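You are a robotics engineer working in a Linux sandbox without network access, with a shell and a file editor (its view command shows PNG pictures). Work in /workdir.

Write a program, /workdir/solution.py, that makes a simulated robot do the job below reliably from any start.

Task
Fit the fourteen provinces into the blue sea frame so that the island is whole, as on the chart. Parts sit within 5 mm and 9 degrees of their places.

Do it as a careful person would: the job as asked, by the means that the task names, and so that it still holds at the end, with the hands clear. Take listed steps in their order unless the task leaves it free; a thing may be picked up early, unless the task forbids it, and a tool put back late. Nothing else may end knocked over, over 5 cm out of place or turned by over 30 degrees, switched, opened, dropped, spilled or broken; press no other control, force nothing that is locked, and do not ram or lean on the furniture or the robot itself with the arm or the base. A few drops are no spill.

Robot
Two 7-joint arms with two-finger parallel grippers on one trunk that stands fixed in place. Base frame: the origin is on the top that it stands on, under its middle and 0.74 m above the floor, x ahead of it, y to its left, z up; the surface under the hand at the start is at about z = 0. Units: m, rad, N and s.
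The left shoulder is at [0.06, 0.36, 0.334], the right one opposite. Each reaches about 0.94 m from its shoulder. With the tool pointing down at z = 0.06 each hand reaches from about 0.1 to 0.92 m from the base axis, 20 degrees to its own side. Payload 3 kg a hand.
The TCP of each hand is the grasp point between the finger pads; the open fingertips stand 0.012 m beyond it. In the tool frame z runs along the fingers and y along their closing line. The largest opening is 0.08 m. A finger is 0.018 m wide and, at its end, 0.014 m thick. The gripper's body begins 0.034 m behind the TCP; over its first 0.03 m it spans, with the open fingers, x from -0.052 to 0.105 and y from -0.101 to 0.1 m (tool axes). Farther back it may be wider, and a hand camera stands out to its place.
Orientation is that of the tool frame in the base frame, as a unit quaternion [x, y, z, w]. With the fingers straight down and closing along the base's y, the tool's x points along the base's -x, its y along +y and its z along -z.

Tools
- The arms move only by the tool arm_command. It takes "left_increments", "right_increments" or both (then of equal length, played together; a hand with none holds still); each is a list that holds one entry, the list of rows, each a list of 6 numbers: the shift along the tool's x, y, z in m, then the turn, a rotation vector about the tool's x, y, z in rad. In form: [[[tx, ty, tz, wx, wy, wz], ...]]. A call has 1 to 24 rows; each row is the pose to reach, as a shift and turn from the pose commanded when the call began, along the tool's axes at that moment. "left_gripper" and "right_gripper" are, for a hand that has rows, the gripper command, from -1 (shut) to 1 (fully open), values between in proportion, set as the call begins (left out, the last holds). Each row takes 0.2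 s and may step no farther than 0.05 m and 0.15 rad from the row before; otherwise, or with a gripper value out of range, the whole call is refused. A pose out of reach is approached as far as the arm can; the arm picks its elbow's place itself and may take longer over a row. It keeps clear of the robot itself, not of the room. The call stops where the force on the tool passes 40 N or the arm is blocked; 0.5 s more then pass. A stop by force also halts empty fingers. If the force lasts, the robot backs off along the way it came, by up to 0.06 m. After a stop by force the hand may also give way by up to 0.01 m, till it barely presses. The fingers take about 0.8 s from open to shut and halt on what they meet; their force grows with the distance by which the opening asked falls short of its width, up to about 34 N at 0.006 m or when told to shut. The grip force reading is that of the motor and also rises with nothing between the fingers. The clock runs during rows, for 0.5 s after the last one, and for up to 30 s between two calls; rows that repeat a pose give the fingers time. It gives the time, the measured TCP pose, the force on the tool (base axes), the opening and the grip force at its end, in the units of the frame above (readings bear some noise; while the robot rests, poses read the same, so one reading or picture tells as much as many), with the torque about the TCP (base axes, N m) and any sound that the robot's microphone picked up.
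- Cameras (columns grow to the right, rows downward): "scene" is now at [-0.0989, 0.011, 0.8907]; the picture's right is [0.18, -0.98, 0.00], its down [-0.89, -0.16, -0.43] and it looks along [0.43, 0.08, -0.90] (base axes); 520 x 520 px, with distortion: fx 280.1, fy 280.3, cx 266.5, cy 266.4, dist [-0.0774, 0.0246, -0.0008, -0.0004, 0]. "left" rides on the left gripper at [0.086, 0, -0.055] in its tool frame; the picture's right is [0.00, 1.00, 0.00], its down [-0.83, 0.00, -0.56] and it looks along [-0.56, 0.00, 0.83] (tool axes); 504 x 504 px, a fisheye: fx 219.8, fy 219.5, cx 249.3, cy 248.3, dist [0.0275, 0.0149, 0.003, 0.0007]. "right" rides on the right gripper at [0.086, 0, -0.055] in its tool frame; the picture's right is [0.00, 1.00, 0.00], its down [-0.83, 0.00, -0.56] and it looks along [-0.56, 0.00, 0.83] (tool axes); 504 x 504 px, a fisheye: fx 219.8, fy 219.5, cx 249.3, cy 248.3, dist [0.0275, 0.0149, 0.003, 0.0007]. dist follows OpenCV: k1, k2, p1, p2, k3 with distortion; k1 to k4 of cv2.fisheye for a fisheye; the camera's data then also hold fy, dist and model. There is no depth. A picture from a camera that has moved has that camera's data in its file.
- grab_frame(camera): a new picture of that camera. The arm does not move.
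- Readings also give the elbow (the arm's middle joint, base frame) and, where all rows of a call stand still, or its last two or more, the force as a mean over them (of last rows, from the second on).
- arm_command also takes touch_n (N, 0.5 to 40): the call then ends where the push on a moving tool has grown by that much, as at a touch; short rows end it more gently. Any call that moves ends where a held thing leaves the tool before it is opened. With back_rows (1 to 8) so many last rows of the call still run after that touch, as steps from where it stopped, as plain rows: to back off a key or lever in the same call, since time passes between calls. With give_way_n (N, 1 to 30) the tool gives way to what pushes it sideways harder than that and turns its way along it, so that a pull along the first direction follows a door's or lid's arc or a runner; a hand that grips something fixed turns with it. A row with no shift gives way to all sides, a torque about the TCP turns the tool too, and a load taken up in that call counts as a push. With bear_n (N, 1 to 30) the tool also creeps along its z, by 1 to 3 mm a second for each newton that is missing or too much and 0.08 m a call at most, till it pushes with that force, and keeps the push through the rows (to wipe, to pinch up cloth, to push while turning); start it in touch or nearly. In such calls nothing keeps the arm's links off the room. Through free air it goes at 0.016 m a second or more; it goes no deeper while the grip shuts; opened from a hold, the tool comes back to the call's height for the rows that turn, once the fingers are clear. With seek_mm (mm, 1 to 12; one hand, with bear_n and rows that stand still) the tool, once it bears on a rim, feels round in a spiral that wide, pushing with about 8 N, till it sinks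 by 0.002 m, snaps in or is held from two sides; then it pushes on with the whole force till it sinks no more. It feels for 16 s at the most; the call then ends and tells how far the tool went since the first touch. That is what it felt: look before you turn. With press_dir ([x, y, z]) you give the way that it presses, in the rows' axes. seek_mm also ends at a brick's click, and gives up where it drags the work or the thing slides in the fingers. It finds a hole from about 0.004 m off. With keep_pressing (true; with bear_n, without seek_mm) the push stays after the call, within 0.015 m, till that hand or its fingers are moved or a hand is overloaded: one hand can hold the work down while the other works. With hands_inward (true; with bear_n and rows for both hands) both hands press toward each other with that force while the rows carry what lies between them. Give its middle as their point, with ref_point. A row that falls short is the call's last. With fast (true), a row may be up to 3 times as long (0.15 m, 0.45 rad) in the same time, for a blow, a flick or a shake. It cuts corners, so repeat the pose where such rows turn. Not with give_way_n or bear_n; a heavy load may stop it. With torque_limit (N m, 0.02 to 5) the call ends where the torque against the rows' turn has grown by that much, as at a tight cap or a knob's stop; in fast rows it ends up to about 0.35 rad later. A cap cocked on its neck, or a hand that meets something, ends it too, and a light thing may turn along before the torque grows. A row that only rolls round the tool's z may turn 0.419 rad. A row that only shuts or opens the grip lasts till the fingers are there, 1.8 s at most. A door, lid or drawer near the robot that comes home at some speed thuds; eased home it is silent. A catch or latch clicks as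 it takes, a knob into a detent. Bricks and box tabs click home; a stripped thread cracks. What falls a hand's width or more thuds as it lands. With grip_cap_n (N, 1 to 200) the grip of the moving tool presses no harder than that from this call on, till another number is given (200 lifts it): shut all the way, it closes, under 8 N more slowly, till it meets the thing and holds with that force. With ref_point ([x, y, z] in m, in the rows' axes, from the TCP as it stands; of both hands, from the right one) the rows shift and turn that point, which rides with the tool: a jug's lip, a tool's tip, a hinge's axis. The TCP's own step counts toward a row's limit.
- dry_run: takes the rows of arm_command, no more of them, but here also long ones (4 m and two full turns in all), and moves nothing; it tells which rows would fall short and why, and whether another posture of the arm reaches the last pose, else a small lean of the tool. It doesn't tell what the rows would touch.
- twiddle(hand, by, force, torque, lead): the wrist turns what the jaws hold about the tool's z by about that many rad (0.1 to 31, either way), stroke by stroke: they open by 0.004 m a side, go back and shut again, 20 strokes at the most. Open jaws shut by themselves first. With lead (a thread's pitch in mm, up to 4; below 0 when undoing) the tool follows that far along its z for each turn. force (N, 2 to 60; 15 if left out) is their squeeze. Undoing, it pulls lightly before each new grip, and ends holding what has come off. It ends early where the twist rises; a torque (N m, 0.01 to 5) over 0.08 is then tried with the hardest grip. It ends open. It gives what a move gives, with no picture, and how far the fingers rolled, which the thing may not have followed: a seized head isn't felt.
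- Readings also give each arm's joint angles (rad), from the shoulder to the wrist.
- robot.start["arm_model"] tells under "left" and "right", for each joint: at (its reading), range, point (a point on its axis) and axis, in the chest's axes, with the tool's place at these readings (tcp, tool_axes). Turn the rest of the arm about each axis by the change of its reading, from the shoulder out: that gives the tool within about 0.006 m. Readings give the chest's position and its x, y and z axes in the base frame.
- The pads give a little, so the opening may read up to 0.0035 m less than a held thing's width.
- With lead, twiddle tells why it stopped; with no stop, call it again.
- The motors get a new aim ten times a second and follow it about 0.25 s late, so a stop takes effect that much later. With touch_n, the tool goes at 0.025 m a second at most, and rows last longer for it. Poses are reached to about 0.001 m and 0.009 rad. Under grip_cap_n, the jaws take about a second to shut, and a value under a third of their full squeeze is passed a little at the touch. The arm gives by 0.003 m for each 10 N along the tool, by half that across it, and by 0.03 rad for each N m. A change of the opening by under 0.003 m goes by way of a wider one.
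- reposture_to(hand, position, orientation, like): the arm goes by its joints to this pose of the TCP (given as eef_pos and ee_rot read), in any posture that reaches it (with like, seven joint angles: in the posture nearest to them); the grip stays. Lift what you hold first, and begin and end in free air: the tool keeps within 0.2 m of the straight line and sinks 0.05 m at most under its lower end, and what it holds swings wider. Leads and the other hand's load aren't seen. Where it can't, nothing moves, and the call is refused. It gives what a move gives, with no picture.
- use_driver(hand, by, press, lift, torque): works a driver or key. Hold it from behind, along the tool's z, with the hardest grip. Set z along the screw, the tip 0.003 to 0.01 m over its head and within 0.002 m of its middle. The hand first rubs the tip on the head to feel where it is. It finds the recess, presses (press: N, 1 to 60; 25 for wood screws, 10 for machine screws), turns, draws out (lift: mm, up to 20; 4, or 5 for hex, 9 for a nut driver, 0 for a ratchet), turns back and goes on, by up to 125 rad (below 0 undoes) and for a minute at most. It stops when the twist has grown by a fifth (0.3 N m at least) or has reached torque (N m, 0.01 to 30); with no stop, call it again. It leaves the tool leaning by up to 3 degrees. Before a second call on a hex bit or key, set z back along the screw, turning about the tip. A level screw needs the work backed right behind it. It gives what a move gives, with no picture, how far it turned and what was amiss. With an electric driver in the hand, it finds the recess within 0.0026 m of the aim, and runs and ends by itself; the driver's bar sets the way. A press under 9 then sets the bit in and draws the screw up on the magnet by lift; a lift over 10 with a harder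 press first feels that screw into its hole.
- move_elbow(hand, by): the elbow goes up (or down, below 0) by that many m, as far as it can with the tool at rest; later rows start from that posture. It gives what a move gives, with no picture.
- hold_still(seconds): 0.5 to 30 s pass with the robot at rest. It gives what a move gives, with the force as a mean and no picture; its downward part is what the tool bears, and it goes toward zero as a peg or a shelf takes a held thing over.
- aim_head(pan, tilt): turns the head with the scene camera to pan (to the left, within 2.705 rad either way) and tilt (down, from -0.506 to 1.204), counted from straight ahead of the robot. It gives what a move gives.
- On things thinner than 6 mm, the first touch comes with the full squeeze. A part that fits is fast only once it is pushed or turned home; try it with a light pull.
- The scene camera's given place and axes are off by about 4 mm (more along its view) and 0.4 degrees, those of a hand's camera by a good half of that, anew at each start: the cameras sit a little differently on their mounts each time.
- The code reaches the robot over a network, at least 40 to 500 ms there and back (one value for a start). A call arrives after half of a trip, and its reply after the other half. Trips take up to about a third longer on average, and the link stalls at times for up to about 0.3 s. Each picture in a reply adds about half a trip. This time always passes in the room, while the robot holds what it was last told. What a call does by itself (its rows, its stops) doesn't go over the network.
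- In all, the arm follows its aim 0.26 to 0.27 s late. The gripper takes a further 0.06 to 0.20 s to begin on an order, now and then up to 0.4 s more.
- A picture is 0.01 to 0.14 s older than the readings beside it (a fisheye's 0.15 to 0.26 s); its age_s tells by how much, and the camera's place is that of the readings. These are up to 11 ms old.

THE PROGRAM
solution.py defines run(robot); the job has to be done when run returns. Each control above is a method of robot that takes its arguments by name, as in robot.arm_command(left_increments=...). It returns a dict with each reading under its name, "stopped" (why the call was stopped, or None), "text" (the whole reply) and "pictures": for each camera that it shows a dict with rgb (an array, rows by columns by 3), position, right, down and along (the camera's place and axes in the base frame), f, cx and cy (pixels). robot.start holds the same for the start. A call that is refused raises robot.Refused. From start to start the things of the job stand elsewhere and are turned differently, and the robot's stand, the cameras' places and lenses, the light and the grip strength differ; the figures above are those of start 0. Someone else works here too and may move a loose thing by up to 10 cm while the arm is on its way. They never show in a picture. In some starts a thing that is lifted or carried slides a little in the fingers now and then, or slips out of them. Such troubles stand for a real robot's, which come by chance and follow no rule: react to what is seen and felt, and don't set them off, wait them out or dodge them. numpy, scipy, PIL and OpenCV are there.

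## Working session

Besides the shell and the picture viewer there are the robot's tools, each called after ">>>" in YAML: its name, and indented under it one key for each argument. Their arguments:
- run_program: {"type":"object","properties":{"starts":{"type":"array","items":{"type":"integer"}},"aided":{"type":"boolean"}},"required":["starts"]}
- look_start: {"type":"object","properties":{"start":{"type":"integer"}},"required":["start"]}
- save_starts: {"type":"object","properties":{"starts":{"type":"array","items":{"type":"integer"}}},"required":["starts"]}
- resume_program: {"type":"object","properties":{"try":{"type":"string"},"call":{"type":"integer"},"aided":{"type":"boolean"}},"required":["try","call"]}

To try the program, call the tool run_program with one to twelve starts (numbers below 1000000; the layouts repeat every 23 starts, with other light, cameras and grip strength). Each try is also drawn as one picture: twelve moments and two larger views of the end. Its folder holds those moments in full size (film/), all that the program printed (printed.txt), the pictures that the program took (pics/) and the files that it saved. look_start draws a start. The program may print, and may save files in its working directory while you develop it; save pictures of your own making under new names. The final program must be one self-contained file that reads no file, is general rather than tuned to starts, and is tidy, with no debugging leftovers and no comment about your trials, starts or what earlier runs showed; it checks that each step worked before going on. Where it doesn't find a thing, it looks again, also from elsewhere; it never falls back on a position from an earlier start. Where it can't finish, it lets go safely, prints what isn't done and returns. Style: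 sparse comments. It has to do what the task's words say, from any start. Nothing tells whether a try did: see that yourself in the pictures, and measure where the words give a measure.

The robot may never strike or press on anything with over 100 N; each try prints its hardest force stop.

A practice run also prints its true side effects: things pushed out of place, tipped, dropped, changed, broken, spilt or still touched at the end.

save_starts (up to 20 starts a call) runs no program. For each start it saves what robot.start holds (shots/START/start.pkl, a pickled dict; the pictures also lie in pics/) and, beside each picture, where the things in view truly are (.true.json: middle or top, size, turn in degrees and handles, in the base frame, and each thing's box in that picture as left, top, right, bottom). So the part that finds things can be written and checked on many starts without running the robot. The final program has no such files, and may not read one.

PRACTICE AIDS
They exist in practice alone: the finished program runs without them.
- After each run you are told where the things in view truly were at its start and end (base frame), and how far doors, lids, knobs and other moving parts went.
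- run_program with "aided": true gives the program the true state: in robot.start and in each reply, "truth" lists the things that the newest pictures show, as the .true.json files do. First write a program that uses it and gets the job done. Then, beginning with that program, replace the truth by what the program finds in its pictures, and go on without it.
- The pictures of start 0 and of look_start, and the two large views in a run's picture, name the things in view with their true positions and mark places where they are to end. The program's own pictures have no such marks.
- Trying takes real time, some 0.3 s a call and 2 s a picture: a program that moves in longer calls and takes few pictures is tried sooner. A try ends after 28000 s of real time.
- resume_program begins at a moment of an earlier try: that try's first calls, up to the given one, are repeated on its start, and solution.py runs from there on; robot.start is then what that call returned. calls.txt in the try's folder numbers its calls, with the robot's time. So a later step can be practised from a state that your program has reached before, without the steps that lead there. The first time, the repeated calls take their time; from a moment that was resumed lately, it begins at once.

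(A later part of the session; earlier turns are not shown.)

View /workdir/dev/m0.png

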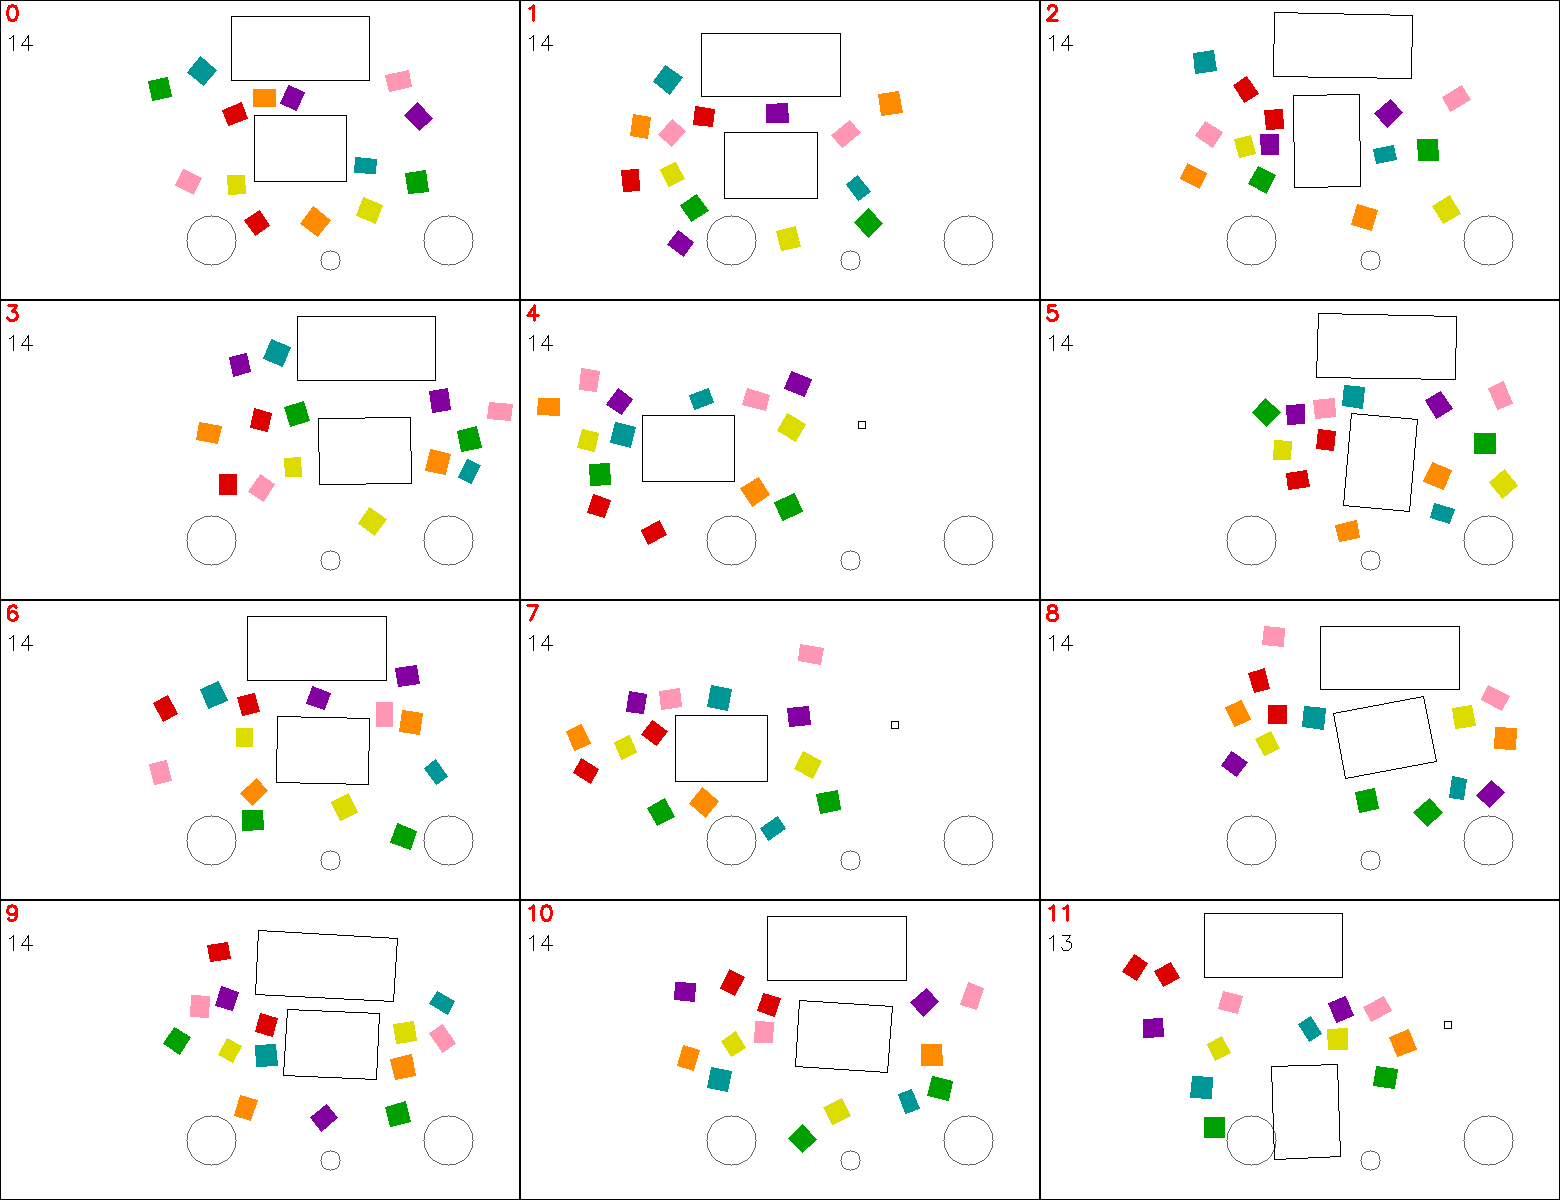

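View /workdir/dev/m1.png

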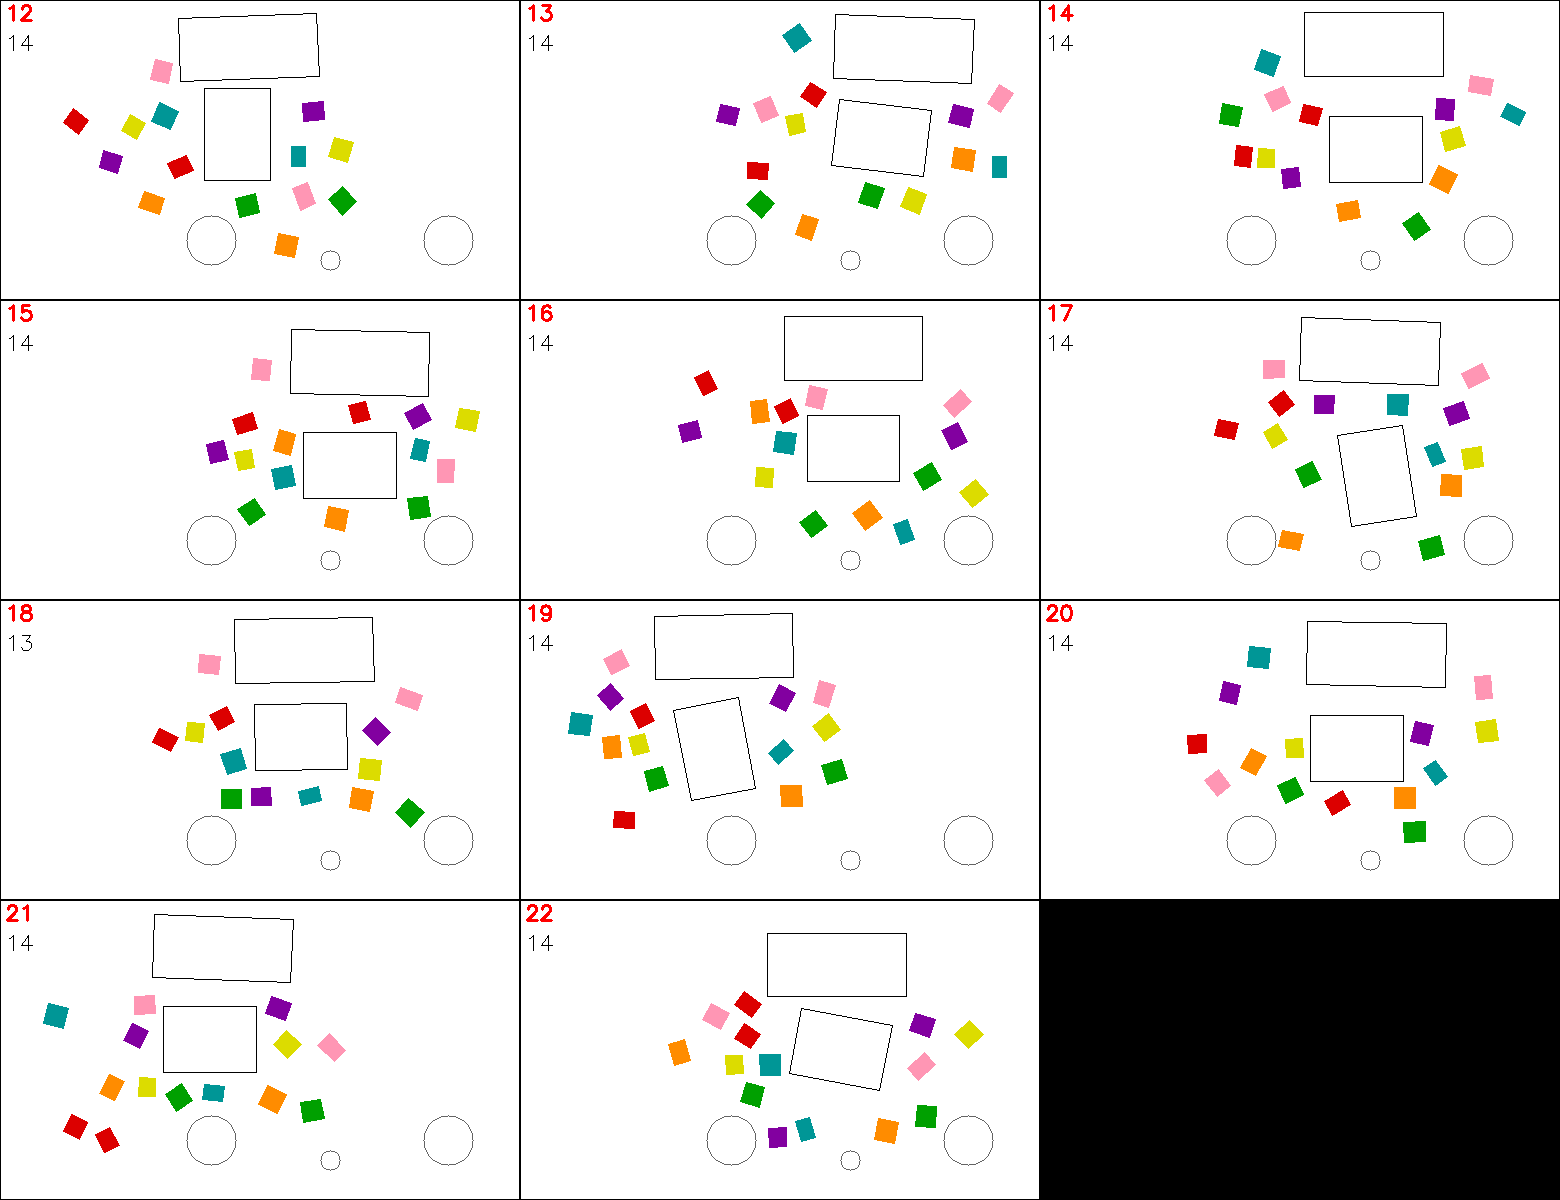

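>>> look_start:
  start: 11

```text
clock: 0.0
left_eef_pos: [0.4346, 0.5121, 0.3337]
left_ee_rot: [0.001, 1.0, 0.0, 0.0]
left_wrist_force: [-0.7, 0.0, -0.3]
left_torque: [0.01, 0.0, 0.0]
left_finger_gap: 0.0799
left_grasp_force: 0.0
left_joint angles: [-0.454, -0.44, 0.063, 2.517, 0.031, 1.065, -0.412]
left_elbow: [0.009, 0.3283, 0.6545]
right_eef_pos: [0.602, 0.0392, 0.2906]
right_ee_rot: [0.0, 1.0, 0.0, 0.0]
right_wrist_force: [-0.4, 0.3, -1.0]
right_torque: [-0.01, -0.03, -0.02]
right_finger_gap: 0.08
right_grasp_force: 0.0
right_joint angles: [0.564, 0.419, 0.086, 1.6, -0.038, 1.124, 0.658]
right_elbow: [0.23, -0.2447, 0.5876]
chest position: [0.0001, 0.0001, 0.334]
chest axes: [[1.0, -0.0004, 0.0], [0.0004, 1.0, 0.0], [0.0, 0.0, 1.0]]
head pan, tilt: [0.515, 1.087]
pictures: runs/003_start11/pics/000_scene.png, runs/003_start11/pics/000_right.png, runs/003_start11/pics/000_left.png
```

```bash
cd /workdir; cat > solution.py <<'E'
import numpy as np, time, pickle
from scipy.spatial.transform import Rotation as Rot

def Rdown(yaw):
    return Rot.from_euler('z', yaw).as_matrix() @ np.diag([-1., 1., -1.])

def run(robot):
    print([a for a in dir(robot) if not a.startswith('_')])
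    s = robot.start
    print(s.get('truth'))
    p = np.array(s['right_eef_pos']); R = Rot.from_quat(s['right_ee_rot']).as_matrix()
    tgt = np.array([0.42, -0.2, 0.15])
    n = 8
    rows = [list(R.T @ (tgt - p) * (i + 1) / n) + [0, 0, 0] for i in range(n)]
    t = time.time()
    r = robot.dry_run(right_increments=[rows]); print(time.time() - t, r)
    t = time.time()
    r = robot.arm_command(right_increments=[rows]); print(time.time() - t, r['text'], list(r), list(r['pictures']))
    t = time.time()
    r = robot.grab_frame(camera='right'); print(time.time() - t, r['text'], list(r), list(r['pictures']))
    print({k: v for k, v in r['pictures']['right'].items() if k != 'rgb'})
    r = robot.dry_run(right_increments=[[[0.3,0,0.1,0,0,0],[0.3,0,0.1,0,0,3],[0.3,0,0.1,0,0,-3]]]); print(time.time() - t, r)
    r = robot.dry_run(right_increments=[[[0.3,-0.12,0.1,0,0,0]]]); print(time.time() - t, r)
    r = robot.dry_run(right_increments=[[[0,0,0.1,0,0,a] for a in np.arange(0.4,6,0.4)]]); print(time.time() - t, r)
    r = robot.hold_still(seconds=0.5); print(r['text'], list(r['pictures']))
    r = robot.aim_head(pan=0.0, tilt=1.2); print(r['text'], list(r['pictures']))
    r = robot.arm_command(right_increments=[[[0,0,0,0,0,0]]], right_gripper=-1); print(r['text'], list(r['pictures']))
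E
```

```text
(no output)
```

>>> run_program:
  starts: [0]
  aided: true

```text
start 0: the program ran to its end; ended at 7 s after 9 calls; force stops 0; side effects: none; picture: runs/004_start0/film.png
truly, at the start (base frame, m): blue sea frame middle [0.337, 0.09, 0.009], turned -90.0 degrees; yellow province piece middle [0.228, 0.284, 0.014], turned -177.0 degrees; green province piece middle [0.518, 0.516, 0.014], turned -78.0 degrees; pink province piece middle [0.543, -0.209, 0.014], turned 102.0 degrees; orange province piece middle [0.116, 0.044, 0.014], turned -129.0 degrees; purple province piece middle [0.49, 0.114, 0.014], turned 157.0 degrees; red province piece middle [0.442, 0.288, 0.014], turned -69.0 degrees; teal province piece middle [0.572, 0.387, 0.014], turned -130.0 degrees; yellow province piece middle [0.15, -0.12, 0.014], turned -112.0 degrees; green province piece middle [0.236, -0.263, 0.014], turned -82.0 degrees; pink province piece middle [0.235, 0.429, 0.014], turned -116.0 degrees; orange province piece middle [0.49, 0.198, 0.014], turned 90.0 degrees; red province piece middle [0.112, 0.22, 0.014], turned 35.0 degrees; purple province piece middle [0.434, -0.268, 0.014], turned -47.0 degrees; teal province piece middle [0.286, -0.108, 0.014], turned 176.0 degrees; island chart middle [0.641, 0.09, 0.133], turned -90.0 degrees
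truly, at the end (base frame, m): blue sea frame middle [0.337, 0.09, 0.009], turned -90.0 degrees; yellow province piece middle [0.228, 0.284, 0.014], turned -177.0 degrees; green province piece middle [0.518, 0.516, 0.014], turned -78.0 degrees; pink province piece middle [0.543, -0.209, 0.014], turned 102.0 degrees; orange province piece middle [0.116, 0.044, 0.014], turned -129.0 degrees; purple province piece middle [0.49, 0.114, 0.014], turned 157.0 degrees; red province piece middle [0.442, 0.288, 0.014], turned -69.0 degrees; teal province piece middle [0.572, 0.387, 0.014], turned -130.0 degrees; yellow province piece middle [0.15, -0.12, 0.014], turned -112.0 degrees; green province piece middle [0.236, -0.263, 0.014], turned -82.0 degrees; pink province piece middle [0.235, 0.429, 0.014], turned -116.0 degrees; orange province piece middle [0.49, 0.198, 0.014], turned 90.0 degrees; red province piece middle [0.112, 0.22, 0.014], turned 35.0 degrees; purple province piece middle [0.434, -0.268, 0.014], turned -47.0 degrees; teal province piece middle [0.286, -0.108, 0.014], turned 176.0 degrees; purple model boat middle [0.328, -0.39, 0.01], turned -88.0 degrees
_z': [0.0, 0.02]}], 'pictures': {}}
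clock: 3.6
left_eef_pos: [0.502, 0.2375, 0.2776]
left_ee_rot: [0.0, 1.0, 0.0, 0.0]
left_wrist_force: [-0.3, 0.5, 0.2]
left_mean force: [-0.29, 0.08, -0.01]
left_torque: [-0.02, -0.02, -0.02]
left_finger_gap: 0.0798
left_grasp_force: 0.1
left_joint angles: [0.138, -0.199, 0.131, 2.442, 0.033, 0.897, 0.244]
left_elbow: [0.0758, 0.3488, 0.6628]
right_eef_pos: [0.4178, -0.2024, 0.1526]
right_ee_rot: [0.0, 1.0, 0.0, 0.0]
right_wrist_force: [-0.2, -1.0, -0.8]
right_mean force: [-0.05, -0.1, -0.01]
right_torque: [0.03, 0.03, -0.01]
right_finger_gap: 0.0802
right_grasp_force: 0.0
right_joint angles: [0.23, -0.113, 0.192, 2.754, 0.045, 0.499, 0.382]
right_elbow: [0.0969, -0.3338, 0.6567]
chest position: [-0.0001, -0.0001, 0.3341]
chest axes: [[1.0, 0.0, 0.0], [0.0, 1.0, 0.0], [0.0, 0.0, 1.0]]
head pan, tilt: [0.178, 1.122] []
clock: 4.8
left_eef_pos: [0.502, 0.2375, 0.2776]
left_ee_rot: [0.0, 1.0, 0.0, 0.0]
left_wrist_force: [0.7, 0.4, -0.2]
left_torque: [-0.02, 0.02, 0.01]
left_finger_gap: 0.0798
left_grasp_force: 0.1
left_joint angles: [0.138, -0.199, 0.131, 2.442, 0.033, 0.897, 0.244]
left_elbow: [0.0758, 0.3488, 0.6628]
right_eef_pos: [0.4178, -0.2023, 0.1526]
right_ee_rot: [0.0, 1.0, 0.0, 0.0]
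right_wrist_force: [-0.7, 0.2, 0.2]
right_torque: [-0.03, -0.02, 0.0]
right_finger_gap: 0.0802
right_grasp_force: 0.1
right_joint angles: [0.23, -0.113, 0.192, 2.754, 0.045, 0.499, 0.382]
right_elbow: [0.0969, -0.3338, 0.6567]
chest position: [-0.0001, -0.0001, 0.3341]
chest axes: [[1.0, 0.0, 0.0], [0.0, 1.0, 0.0], [0.0, 0.0, 1.0]]
head pan, tilt: [0.0, 1.201] []
clock: 6.5
left_eef_pos: [0.5021, 0.2376, 0.2776]
left_ee_rot: [0.0, 1.0, 0.0, 0.0]
left_wrist_force: [0.4, -1.4, 0.1]
left_mean force: [0.08, 0.04, -0.12]
left_torque: [-0.01, -0.03, -0.03]
left_finger_gap: 0.0798
left_grasp_force: 0.1
left_joint angles: [0.138, -0.199, 0.131, 2.442, 0.033, 0.897, 0.244]
left_elbow: [0.0758, 0.3488, 0.6628]
right_eef_pos: [0.4178, -0.2024, 0.1526]
right_ee_rot: [0.0, 1.0, 0.0, 0.0]
right_wrist_force: [0.0, 0.7, 0.4]
right_mean force: [0.07, -0.14, 0.05]
right_torque: [-0.01, 0.04, 0.01]
right_finger_gap: 0.0002
right_grasp_force: 26.3
right_joint angles: [0.23, -0.113, 0.192, 2.754, 0.045, 0.499, 0.382]
right_elbow: [0.0969, -0.3338, 0.6567]
right joints allow a turn about the tool's z of: [1.745, -4.014]
chest position: [-0.0001, -0.0001, 0.3341]
chest axes: [[1.0, 0.0, 0.0], [0.0, 1.0, 0.0], [0.0, 0.0, 1.0]]
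head pan, tilt: [0.0, 1.201] []
```

```bash
cd /workdir/runs/004_start0; ls -R .; cat calls.txt; sed -e 's/{.name.*\]}\]/TRUTH/' printed.txt | cut -c1-1200 | head -70
```

```text
.:
calls.txt
film
film.png
pics
printed.txt
solution.py

./film:
00_0s.png
01_0s.png
02_0s.png
03_7s.png
04_7s.png
05_7s.png
06_7s.png
07_7s.png
08_7s.png
09_7s.png
10_7s.png
11_7s.png

./pics:
000_left.json
000_left.png
000_right.json
000_right.png
000_scene.json
000_scene.png
003_right.json
003_right.png
1 0.1 s dry_run
2 2.3 s arm_command
3 2.4 s grab_frame
4 2.5 s dry_run
5 2.5 s dry_run
6 2.6 s dry_run
7 3.6 s hold_still
8 4.8 s aim_head
9 6.5 s arm_command
['Refused', 'start']
[TRUTH
0.3207101821899414 {'stopped': None, 'text': 'every row is in reach', 'every row is in reach': '', 'truth': [TRUTH, 'pictures': {}}
1.4826152324676514 clock: 2.3
left_eef_pos: [0.5021, 0.2376, 0.2776]
left_ee_rot: [0.0, 1.0, 0.0, 0.0]
left_wrist_force: [-0.5, 0.3, 0.2]
left_torque: [-0.04, -0.03, 0.01]
left_finger_gap: 0.0798
left_grasp_force: 0.1
left_joint angles: [0.138, -0.197, 0.131, 2.442, 0.033, 0.897, 0.244]
left_elbow: [0.0758, 0.3488, 0.6628]
right_eef_pos: [0.4183, -0.2023, 0.1529]
right_ee_rot: [0.0, 1.0, 0.0, 0.002]
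right_wrist_force: [-0.6, 0.4, -0.1]
right_torque: [0.03, 0.03, 0.0]
right_finger_gap: 0.0802
right_grasp_force: 0.0
right_joint angles: [0.23, -0.113, 0.194, 2.754, 0.044, 0.496, 0.386]
right_elbow: [0.0969, -0.3338, 0.6567]
right joints allow a turn about the tool's z of: [1.745, -4.014]
chest position: [-0.0001, -0.0001, 0.3341]
chest axes: [[1.0, -0.0001, 0.0], [0.0001, 1.0, 0.0], [0.0, 0.0, 1.0]]
head pan, tilt: [0.178, 1.122] ['stopped', 'text', 'clock', 'left_eef_pos', 'left_ee_rot', 'left_wrist_force', 'left_torque', 'left_finger_gap', 'left_grasp_force', 'left_joint angles', 'left_elbow', 'right_eef_pos', 'right_ee_rot', 'right_wrist_force', 'right_torque', 'right_finger_gap', 'right_grasp_force', 'right_joint angles', 'right_elbow', "right joints allow a turn about the tool's z of", 'chest position', 'chest axes', 'head pan, tilt', 'truth', 'pictures'] []
1.5317027568817139 taken ['stopped', 'text', 'taken', 'truth', 'pictures'] ['right']
{'position': array([ 0.3322, -0.2027,  0.2076]), 'right': array([ 5.e-04,  1.e+00, -0.e+00]), 'down': array([ 8.251e-01, -4.000e-04,  5.649e-01]), 'along': array([ 5.649e-01, -3.000e-04, -8.251e-01]), 'f': 219.8, 'cx': 249.3, 'cy': 248.3, 'fy': 219.5, 'dist': array([0.0275, 0.0149, 0.003 , 0.0007]), 'model': 'fisheye', 'age_s': 0.236}
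3.139667510986328 {'stopped': None, 'text': 'right hand would fall short: row 1, 2, 3 (row 1: joint 4 at its end (1 is at the shoulder); short by 0.147 m and 0.0 rad; no clear posture reaches the last pose from here; it does with the tool turned by [-0.524, 0.07, 0.0] rad about the base axes)', 'right hand would fall short': 'row 1, 2, 3 (row 1: joint 4 at its end (1 is at the shoulder); short by 0.147 m and 0.0 rad; no clear posture reaches the last pose from here; it does with the tool turned by [-0.524, 0.07, 0.0] rad about the base axes)', 'truth': [TRUTH, 'pictures': {}}
3.4913806915283203 {'stopped': None, 'text': 'right hand would fall short: row 1 (row 1: joint 4 at its end (1 is at the shoulder); short by 0.201 m and 0.0 rad; no clear posture reaches the last pose from here)', 'right hand would fall short': 'row 1 (row 1: joint 4 at its end (1 is at the shoulder); short by 0.201 m and 0.0 rad; no clear posture reaches the last pose from here)', 'truth': [TRUTH, 'pictures': {}}
4.364562511444092 {'stopped': None, 'text': 'right hand would fall short: row 7, 8, 9, 10, 11, 12, 13, 14 (row 7: joint 7 at its end (1 is at the shoulder); short by 0.0 m and 0.209 rad; another posture of the arm reaches the last pose)', 'right hand would fall short': 'row 7, 8, 9, 10, 11, 12, 13, 14 (row 7: joint 7 at its end (1 is at the shoulder); short by 0.0 m and 0.209 rad; another posture of the arm reaches the last pose)', 'truth': [TRUTH, 'pictures': {}}
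clock: 3.6
left_eef_pos: [0.502, 0.2375, 0.2776]
left_ee_rot: [0.0, 1.0, 0.0, 0.0]
left_wrist_force: [-0.3, 0.5, 0.2]
left_mean force: [-0.29, 0.08, -0.01]
left_torque: [-0.02, -0.02, -0.02]
left_finger_gap: 0.0798
left_grasp_force: 0.1
left_joint angles: [0.138, -0.199, 0.131, 2.442, 0.033, 0.897, 0.244]
left_elbow: [0.0758, 0.3488, 0.6628]
right_eef_pos: [0.4178, -0.2024, 0.1526]
right_ee_rot: [0.0, 1.0, 0.0, 0.0]
right_wrist_force: [-0.2, -1.0, -0.8]
right_mean force: [-0.05, -0.1, -0.01]
right_torque: [0.03, 0.03, -0.01]
right_finger_gap: 0.0802
right_grasp_force: 0.0
right_joint angles: [0.23, -0.113, 0.192, 2.754, 0.045, 0.499, 0.382]
right_elbow: [0.0969, -0.3338, 0.6567]
chest position: [-0.0001, -0.0001, 0.3341]
chest axes: [[1.0, 0.0, 0.0], [0.0, 1.0, 0.0], [0.0, 0.0, 1.0]]
head pan, tilt: [0.178, 1.122] []
clock: 4.8
left_eef_pos: [0.502, 0.2375, 0.2776]
left_ee_rot: [0.0, 1.0, 0.0, 0.0]
left_wrist_force: [0.7, 0.4, -0.2]
left_torque: [-0.02, 0.02, 0.01]
left_finger_gap: 0.0798
left_grasp_force: 0.1
left_joint angles: [0.138, -0.199, 0.131, 2.442, 0.033, 0.897, 0.244]
left_elbow: [0.0758, 0.3488, 0.6628]
right_eef_pos: [0.4178, -0.2023, 0.1526]
right_ee_rot: [0.0, 1.0, 0.0, 0.0]
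right_wrist_force: [-0.7, 0.2, 0.2]
right_torque: [-0.03, -0.02, 0.0]
right_finger_gap: 0.0802
right_grasp_force: 0.1
right_joint angles: [0.23, -0.113, 0.192, 2.754, 0.045, 0.499, 0.382]
right_elbow: [0.0969, -0.3338, 0.6567]
chest position: [-0.0001, -0.0001, 0.3341]
chest axes: [[1.0, 0.0, 0.0], [0.0, 1.0, 0.0], [0.0, 0.0, 1.0]]
```

View /workdir/runs/004_start0/film.png

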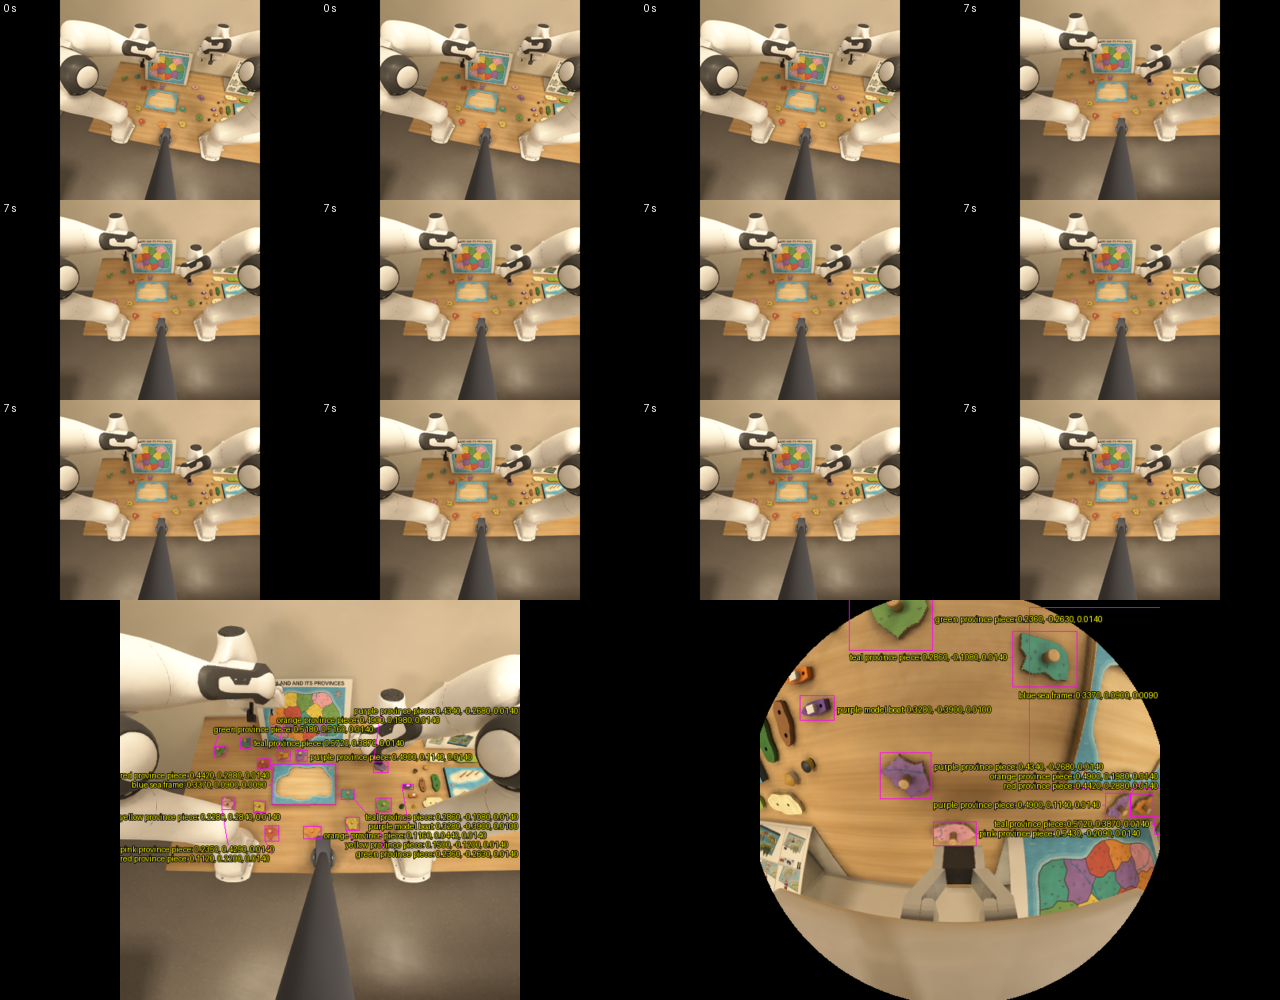

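```bash
cd /workdir; cat > solution.py <<'E'
import numpy as np, time, pickle
from scipy.spatial.transform import Rotation as Rot
np.set_printoptions(precision=4, suppress=True)

def Rdown(yaw, pitch=0):
    return Rot.from_euler('z', yaw).as_matrix() @ np.diag([-1., 1., -1.]) @ Rot.from_euler('y', pitch).as_matrix()

LOG = []
class Arm:
    def __init__(s, robot, side):
        s.r, s.side = robot, side
        s.p = np.array(robot.start[side + '_eef_pos']); s.R = Rot.from_quat(robot.start[side + '_ee_rot']).as_matrix()
    def move(s, p, R, hold=1, **kw):
        d = s.R.T @ (np.array(p) - s.p); w = Rot.from_matrix(s.R.T @ R).as_rotvec()
        n = int(max(1, np.ceil(np.linalg.norm(d) / 0.045), np.ceil(np.linalg.norm(w) / 0.14)))
        rows = [list(d * (i + 1) / n) + list(w * (i + 1) / n) for i in range(n)]
        rows += rows[-1:] * min(hold, 24 - n)
        r = s.r.arm_command(**{s.side + '_increments': [rows]}, **kw)
        s.p, s.R = np.array(p), R
        s.last = r
        m = np.array(r[s.side + '_eef_pos']); Rm = Rot.from_quat(r[s.side + '_ee_rot']).as_matrix()
        print(s.side, 'cmd', s.p, 'err mm', (m - s.p) * 1000, 'rot', Rot.from_matrix(Rm @ R.T).as_rotvec(), r['stopped'], r[s.side + '_joint angles'])
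        LOG.append({k: v for k, v in r.items() if k != 'text'})
        return r
    def pic(s):
        r = s.r.grab_frame(camera=s.side)
        LOG.append(dict(pic=r['pictures'][s.side], side=s.side, read=s.last, truth=r.get('truth')))

def run(robot):
    L, R = Arm(robot, 'left'), Arm(robot, 'right')
    L.move(L.p, L.R); R.move(R.p, R.R)
    R.move([0.45, -0.3, 0.3], Rdown(0))
    L.move([0.48, 0.09, 0.32], Rdown(0)); L.pic()
    L.move([0.50, 0.09, 0.27], Rdown(0, -0.3)); L.pic()
    L.move([0.50, 0.09, 0.27], Rdown(0, 0.3)); L.pic()
    L.move([0.40, 0.09, 0.15], Rdown(0)); L.pic()
    L.move([0.38, 0.09, 0.10], Rdown(0)); L.pic()
    L.move([0.337, 0.09, 0.06], Rdown(0)); L.pic()
    L.move([0.337, 0.09, 0.10], Rdown(-1.5)); L.pic()
    L.move([0.337, 0.04, 0.12], Rdown(-1.5)); L.pic()
    L.move([0.442, 0.288, 0.12], Rdown(0)); L.pic()
    L.move([0.442, 0.288, 0.06], Rdown(0)); L.pic()
    L.move([0.442, 0.288, 0.028], Rdown(0)); L.pic()
    r = L.move([0.442, 0.288, 0.028], Rdown(0), hold=6, left_gripper=-1); L.pic(); print(r['text'])
    L.move([0.442, 0.288, 0.06], Rdown(0)); L.pic()
    L.move([0.337, 0.09, 0.06], Rdown(0)); L.pic()
    r = L.move([0.337, 0.09, 0.02], Rdown(0), touch_n=3); L.pic(); print(r['text'])
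    r = L.move(L.p, L.R, hold=4, left_gripper=0); L.pic(); print(r['text'])
    L.move([0.337, 0.09, 0.08], Rdown(0)); L.pic()
    R.move([0.434, -0.268, 0.1], Rdown(0)); R.pic()
    R.move([0.434, -0.268, 0.05], Rdown(0)); R.pic()
    R.move([0.434, -0.268, 0.05], Rdown(1.5)); R.pic()
    R.move([0.434, -0.268, 0.05], Rdown(-1.5)); R.pic()
    pickle.dump(LOG, open('log.pkl', 'wb'))
E
```

```text
(no output)
```

>>> run_program:
  starts: [0]
  aided: true

```text
start 0: the program ran to its end; ended at 46 s after 45 calls; force stops 0; side effects: none; picture: runs/005_start0/film.png
truly, at the start (base frame, m): blue sea frame middle [0.337, 0.09, 0.009], turned -90.0 degrees; yellow province piece middle [0.228, 0.284, 0.014], turned -177.0 degrees; green province piece middle [0.518, 0.516, 0.014], turned -78.0 degrees; pink province piece middle [0.543, -0.209, 0.014], turned 102.0 degrees; orange province piece middle [0.116, 0.044, 0.014], turned -129.0 degrees; purple province piece middle [0.49, 0.114, 0.014], turned 157.0 degrees; red province piece middle [0.442, 0.288, 0.014], turned -69.0 degrees; teal province piece middle [0.572, 0.387, 0.014], turned -130.0 degrees; yellow province piece middle [0.15, -0.12, 0.014], turned -112.0 degrees; green province piece middle [0.236, -0.263, 0.014], turned -82.0 degrees; pink province piece middle [0.235, 0.429, 0.014], turned -116.0 degrees; orange province piece middle [0.49, 0.198, 0.014], turned 90.0 degrees; red province piece middle [0.112, 0.22, 0.014], turned 35.0 degrees; purple province piece middle [0.434, -0.268, 0.014], turned -47.0 degrees; teal province piece middle [0.286, -0.108, 0.014], turned 176.0 degrees; island chart middle [0.641, 0.09, 0.133], turned -90.0 degrees
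truly, at the end (base frame, m): blue sea frame middle [0.337, 0.09, 0.009], turned -90.0 degrees; yellow province piece middle [0.228, 0.284, 0.014], turned -177.0 degrees; green province piece middle [0.518, 0.516, 0.014], turned -78.0 degrees; pink province piece middle [0.543, -0.209, 0.014], turned 102.0 degrees; orange province piece middle [0.116, 0.044, 0.014], turned -129.0 degrees; purple province piece middle [0.49, 0.114, 0.014], turned 157.0 degrees; red province piece middle [0.335, 0.089, 0.025], turned -69.0 degrees; teal province piece middle [0.572, 0.387, 0.014], turned -130.0 degrees; yellow province piece middle [0.15, -0.12, 0.014], turned -112.0 degrees; green province piece middle [0.236, -0.263, 0.014], turned -82.0 degrees; pink province piece middle [0.235, 0.429, 0.014], turned -116.0 degrees; orange province piece middle [0.49, 0.198, 0.014], turned 90.0 degrees; red province piece middle [0.112, 0.22, 0.014], turned 35.0 degrees; purple province piece middle [0.434, -0.268, 0.014], turned -47.0 degrees; teal province piece middle [0.286, -0.108, 0.014], turned 176.0 degrees; purple model boat middle [0.328, -0.39, 0.01], turned -88.0 degrees
p: 0.0124
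left_grasp_force: 34.1
left_joint angles: [0.414, 0.291, 0.258, 2.716, -0.476, 0.159, 1.129]
left_elbow: [0.2044, 0.2727, 0.616]
right_eef_pos: [0.4522, -0.2983, 0.3014]
right_ee_rot: [0.0, 1.0, 0.0, 0.0]
right_wrist_force: [0.3, 0.0, -0.5]
right_torque: [0.01, 0.02, 0.02]
right_finger_gap: 0.0802
right_grasp_force: 0.0
right_joint angles: [0.096, -0.426, 0.058, 2.592, 0.028, 0.974, 0.133]
right_elbow: [0.0053, -0.3592, 0.6551]
left joints allow a turn about the tool's z of: [5.236, -2.094]
chest position: [-0.0001, -0.0001, 0.3341]
chest axes: [[1.0, 0.0, 0.0], [0.0, 1.0, 0.0], [0.0, 0.0, 1.0]]
head pan, tilt: [0.178, 1.122]
stopped in row 1 (left hand): the force on the tool changed by as much as was asked; the commanded pose now lies on the row's line, as far along as the tool got
left cmd [0.337 0.09  0.02 ] err mm [-3.8 -1.4 19.5] rot [-0.002  0.    -0.002] None [0.414, 0.291, 0.258, 2.716, -0.476, 0.159, 1.131]
clock: 32.9
left_eef_pos: [0.3332, 0.0886, 0.0395]
left_ee_rot: [0.001, 1.0, -0.001, 0.0]
left_wrist_force: [0.1, 0.4, 0.8]
left_mean force: [0.03, -0.14, -0.11]
left_torque: [0.03, -0.03, -0.02]
left_finger_gap: 0.0408
left_grasp_force: 0.1
left_joint angles: [0.414, 0.291, 0.258, 2.716, -0.476, 0.159, 1.131]
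left_elbow: [0.2073, 0.2717, 0.6135]
right_eef_pos: [0.4522, -0.2983, 0.3014]
right_ee_rot: [0.0, 1.0, 0.0, 0.0]
right_wrist_force: [0.2, -0.3, 0.3]
right_mean force: [-0.01, -0.14, -0.13]
right_torque: [0.02, 0.02, -0.01]
right_finger_gap: 0.0802
right_grasp_force: 0.1
right_joint angles: [0.096, -0.426, 0.058, 2.592, 0.028, 0.974, 0.133]
right_elbow: [0.0053, -0.3592, 0.6551]
left joints allow a turn about the tool's z of: [5.236, -2.094]
chest position: [-0.0001, -0.0001, 0.3341]
chest axes: [[1.0, 0.0, 0.0], [0.0, 1.0, 0.0], [0.0, 0.0, 1.0]]
head pan, tilt: [0.178, 1.122]
left cmd [0.337 0.09  0.08 ] err mm [-2.1 -1.  19. ] rot [-0.002  0.    -0.002] None [0.211, 0.065, 0.543, 2.77, -0.103, 0.316, 0.85]
right cmd [ 0.434 -0.268  0.1  ] err mm [-0.3  1.5  4.3] rot [0. 0. 0.] None [0.119, 0.035, 0.124, 2.772, -0.014, 0.335, 0.255]
right cmd [ 0.434 -0.268  0.05 ] err mm [0.8 0.9 3.5] rot [0. 0. 0.] None [0.138, 0.222, 0.082, 2.744, -0.101, 0.178, 0.316]
right cmd [ 0.434 -0.268  0.05 ] err mm [2.8 1.5 0.9] rot [-0.0028  0.0001  0.0029] None [-0.199, 0.258, 0.34, 2.717, -0.45, 0.199, -0.93]
right cmd [ 0.434 -0.268  0.05 ] err mm [2.6 1.2 1. ] rot [-0.0057 -0.0002 -0.0029] None [0.518, 0.243, -0.213, 2.73, 0.258, 0.182, 1.56]
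```

```bash
cd /workdir/runs/005_start0; grep -E "cmd|stopped" printed.txt; ls . pics | head -20; python3 - <<'E'
import cv2,glob,numpy as np
fs=sorted(glob.glob('pics/*.png'))[3:]
ims=[cv2.imread(f) for f in fs]
for i,(f,im) in enumerate(zip(fs,ims)): cv2.putText(im,str(i)+' '+f[5:8],(5,20),0,0.6,(255,255,255),2)
while len(ims)%12: ims.append(ims[0]*0)
for k in range(len(ims)//12):
    cv2.imwrite(f'/workdir/dev/m{k}.png',np.vstack([np.hstack(ims[k*12+r*4:k*12+r*4+4]) for r in range(3)]))
E
```

```text
left cmd [0.5021 0.2376 0.2776] err mm [ 0.  -0.1  0. ] rot [0. 0. 0.] None [0.138, -0.199, 0.131, 2.442, 0.033, 0.897, 0.244]
right cmd [ 0.6535 -0.2405  0.2523] err mm [0. 0. 0.] rot [0. 0. 0.] None [0.119, 0.253, 0.084, 1.95, -0.026, 0.941, 0.216]
right cmd [ 0.45 -0.3   0.3 ] err mm [2.3 1.7 1.4] rot [ 0.    -0.002  0.   ] None [0.098, -0.426, 0.058, 2.594, 0.028, 0.972, 0.133]
left cmd [0.48 0.09 0.32] err mm [-1.3  0.3  1.5] rot [0.002 0.    0.   ] None [0.26, -0.141, 0.304, 2.253, 0.049, 1.025, 0.536]
left cmd [0.5  0.09 0.27] err mm [-0.2  0.1  1.4] rot [-0.0006  0.0009  0.004 ] None [0.218, -0.119, 0.356, 2.449, -0.229, 0.565, 0.757]
left cmd [0.5  0.09 0.27] err mm [-0.8 -0.8 -0.1] rot [-0.0026  0.0033 -0.0037] None [0.215, 0.127, 0.297, 2.042, 0.117, 1.244, 0.457]
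left cmd [0.4  0.09 0.15] err mm [-0.9  0.3 -0.8] rot [ 0.    -0.004  0.   ] None [0.3, 0.005, 0.372, 2.621, -0.009, 0.511, 0.679]
left cmd [0.38 0.09 0.1 ] err mm [ 0.3  0.  -1.6] rot [ 0.    -0.002  0.   ] None [0.321, 0.133, 0.353, 2.665, -0.138, 0.353, 0.799]
left cmd [0.337 0.09  0.06 ] err mm [ 0.3  1.2 -0.3] rot [ 0.    -0.004  0.   ] None [0.424, 0.211, 0.278, 2.742, -0.298, 0.202, 0.986]
left cmd [0.337 0.09  0.1  ] err mm [0.2 0.  0.2] rot [-0.0028 -0.0001 -0.0029] None [0.066, 0.068, 0.675, 2.766, -0.127, 0.321, -0.641]
left cmd [0.337 0.04  0.12 ] err mm [-1.   0.9  1.3] rot [ 0.0001 -0.0028  0.0014] None [0.126, 0.079, 0.71, 2.658, -0.127, 0.426, -0.55]
left cmd [0.442 0.288 0.12 ] err mm [-0.7  2.5  2. ] rot [-0.004  0.004  0.   ] None [-0.197, -0.023, 0.382, 2.766, 0.031, 0.4, 0.157]
left cmd [0.442 0.288 0.06 ] err mm [-2.6  1.3  0.4] rot [-0.002  0.    -0.002] None [-0.15, 0.206, 0.272, 2.744, -0.267, 0.206, 0.375]
left cmd [0.442 0.288 0.028] err mm [-2.   2.9  0.9] rot [-0.002  0.    -0.004] None [-0.087, 0.326, 0.168, 2.707, -0.429, 0.124, 0.496]
left cmd [0.442 0.288 0.028] err mm [-1.9  2.9  0.8] rot [-0.002  0.    -0.002] None [-0.087, 0.326, 0.168, 2.707, -0.429, 0.124, 0.496]
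left cmd [0.442 0.288 0.06 ] err mm [-0.6  2.2  0.2] rot [-0.002  0.    -0.002] None [-0.202, 0.213, 0.311, 2.737, -0.309, 0.209, 0.401]
left cmd [0.337 0.09  0.06 ] err mm [-4.8 -1.9 -0.7] rot [-0.002  0.    -0.002] None [0.332, 0.22, 0.363, 2.742, -0.375, 0.208, 1.054]
left cmd [0.337 0.09  0.02 ] err mm [-3.8 -1.4 19.6] rot [-0.002  0.    -0.002] stopped in row 1 (left hand): the force on the tool changed by as much as was asked; the commanded pose now lies on the row's line, as far along as the tool got [0.414, 0.291, 0.258, 2.716, -0.476, 0.159, 1.129]
stopped in row 1 (left hand): the force on the tool changed by as much as was asked; the commanded pose now lies on the row's line, as far along as the tool got
left cmd [0.337 0.09  0.02 ] err mm [-3.8 -1.4 19.5] rot [-0.002  0.    -0.002] None [0.414, 0.291, 0.258, 2.716, -0.476, 0.159, 1.131]
left cmd [0.337 0.09  0.08 ] err mm [-2.1 -1.  19. ] rot [-0.002  0.    -0.002] None [0.211, 0.065, 0.543, 2.77, -0.103, 0.316, 0.85]
right cmd [ 0.434 -0.268  0.1  ] err mm [-0.3  1.5  4.3] rot [0. 0. 0.] None [0.119, 0.035, 0.124, 2.772, -0.014, 0.335, 0.255]
right cmd [ 0.434 -0.268  0.05 ] err mm [0.8 0.9 3.5] rot [0. 0. 0.] None [0.138, 0.222, 0.082, 2.744, -0.101, 0.178, 0.316]
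right cmd [ 0.434 -0.268  0.05 ] err mm [2.8 1.5 0.9] rot [-0.0028  0.0001  0.0029] None [-0.199, 0.258, 0.34, 2.717, -0.45, 0.199, -0.93]
right cmd [ 0.434 -0.268  0.05 ] err mm [2.6 1.2 1. ] rot [-0.0057 -0.0002 -0.0029] None [0.518, 0.243, -0.213, 2.73, 0.258, 0.182, 1.56]
.:
calls.txt
film
film.png
log.pkl
pics
printed.txt
solution.py

pics:
000_left.json
000_left.png
000_right.json
000_right.png
000_scene.json
000_scene.png
006_left.json
006_left.png
008_left.json
008_left.png
```

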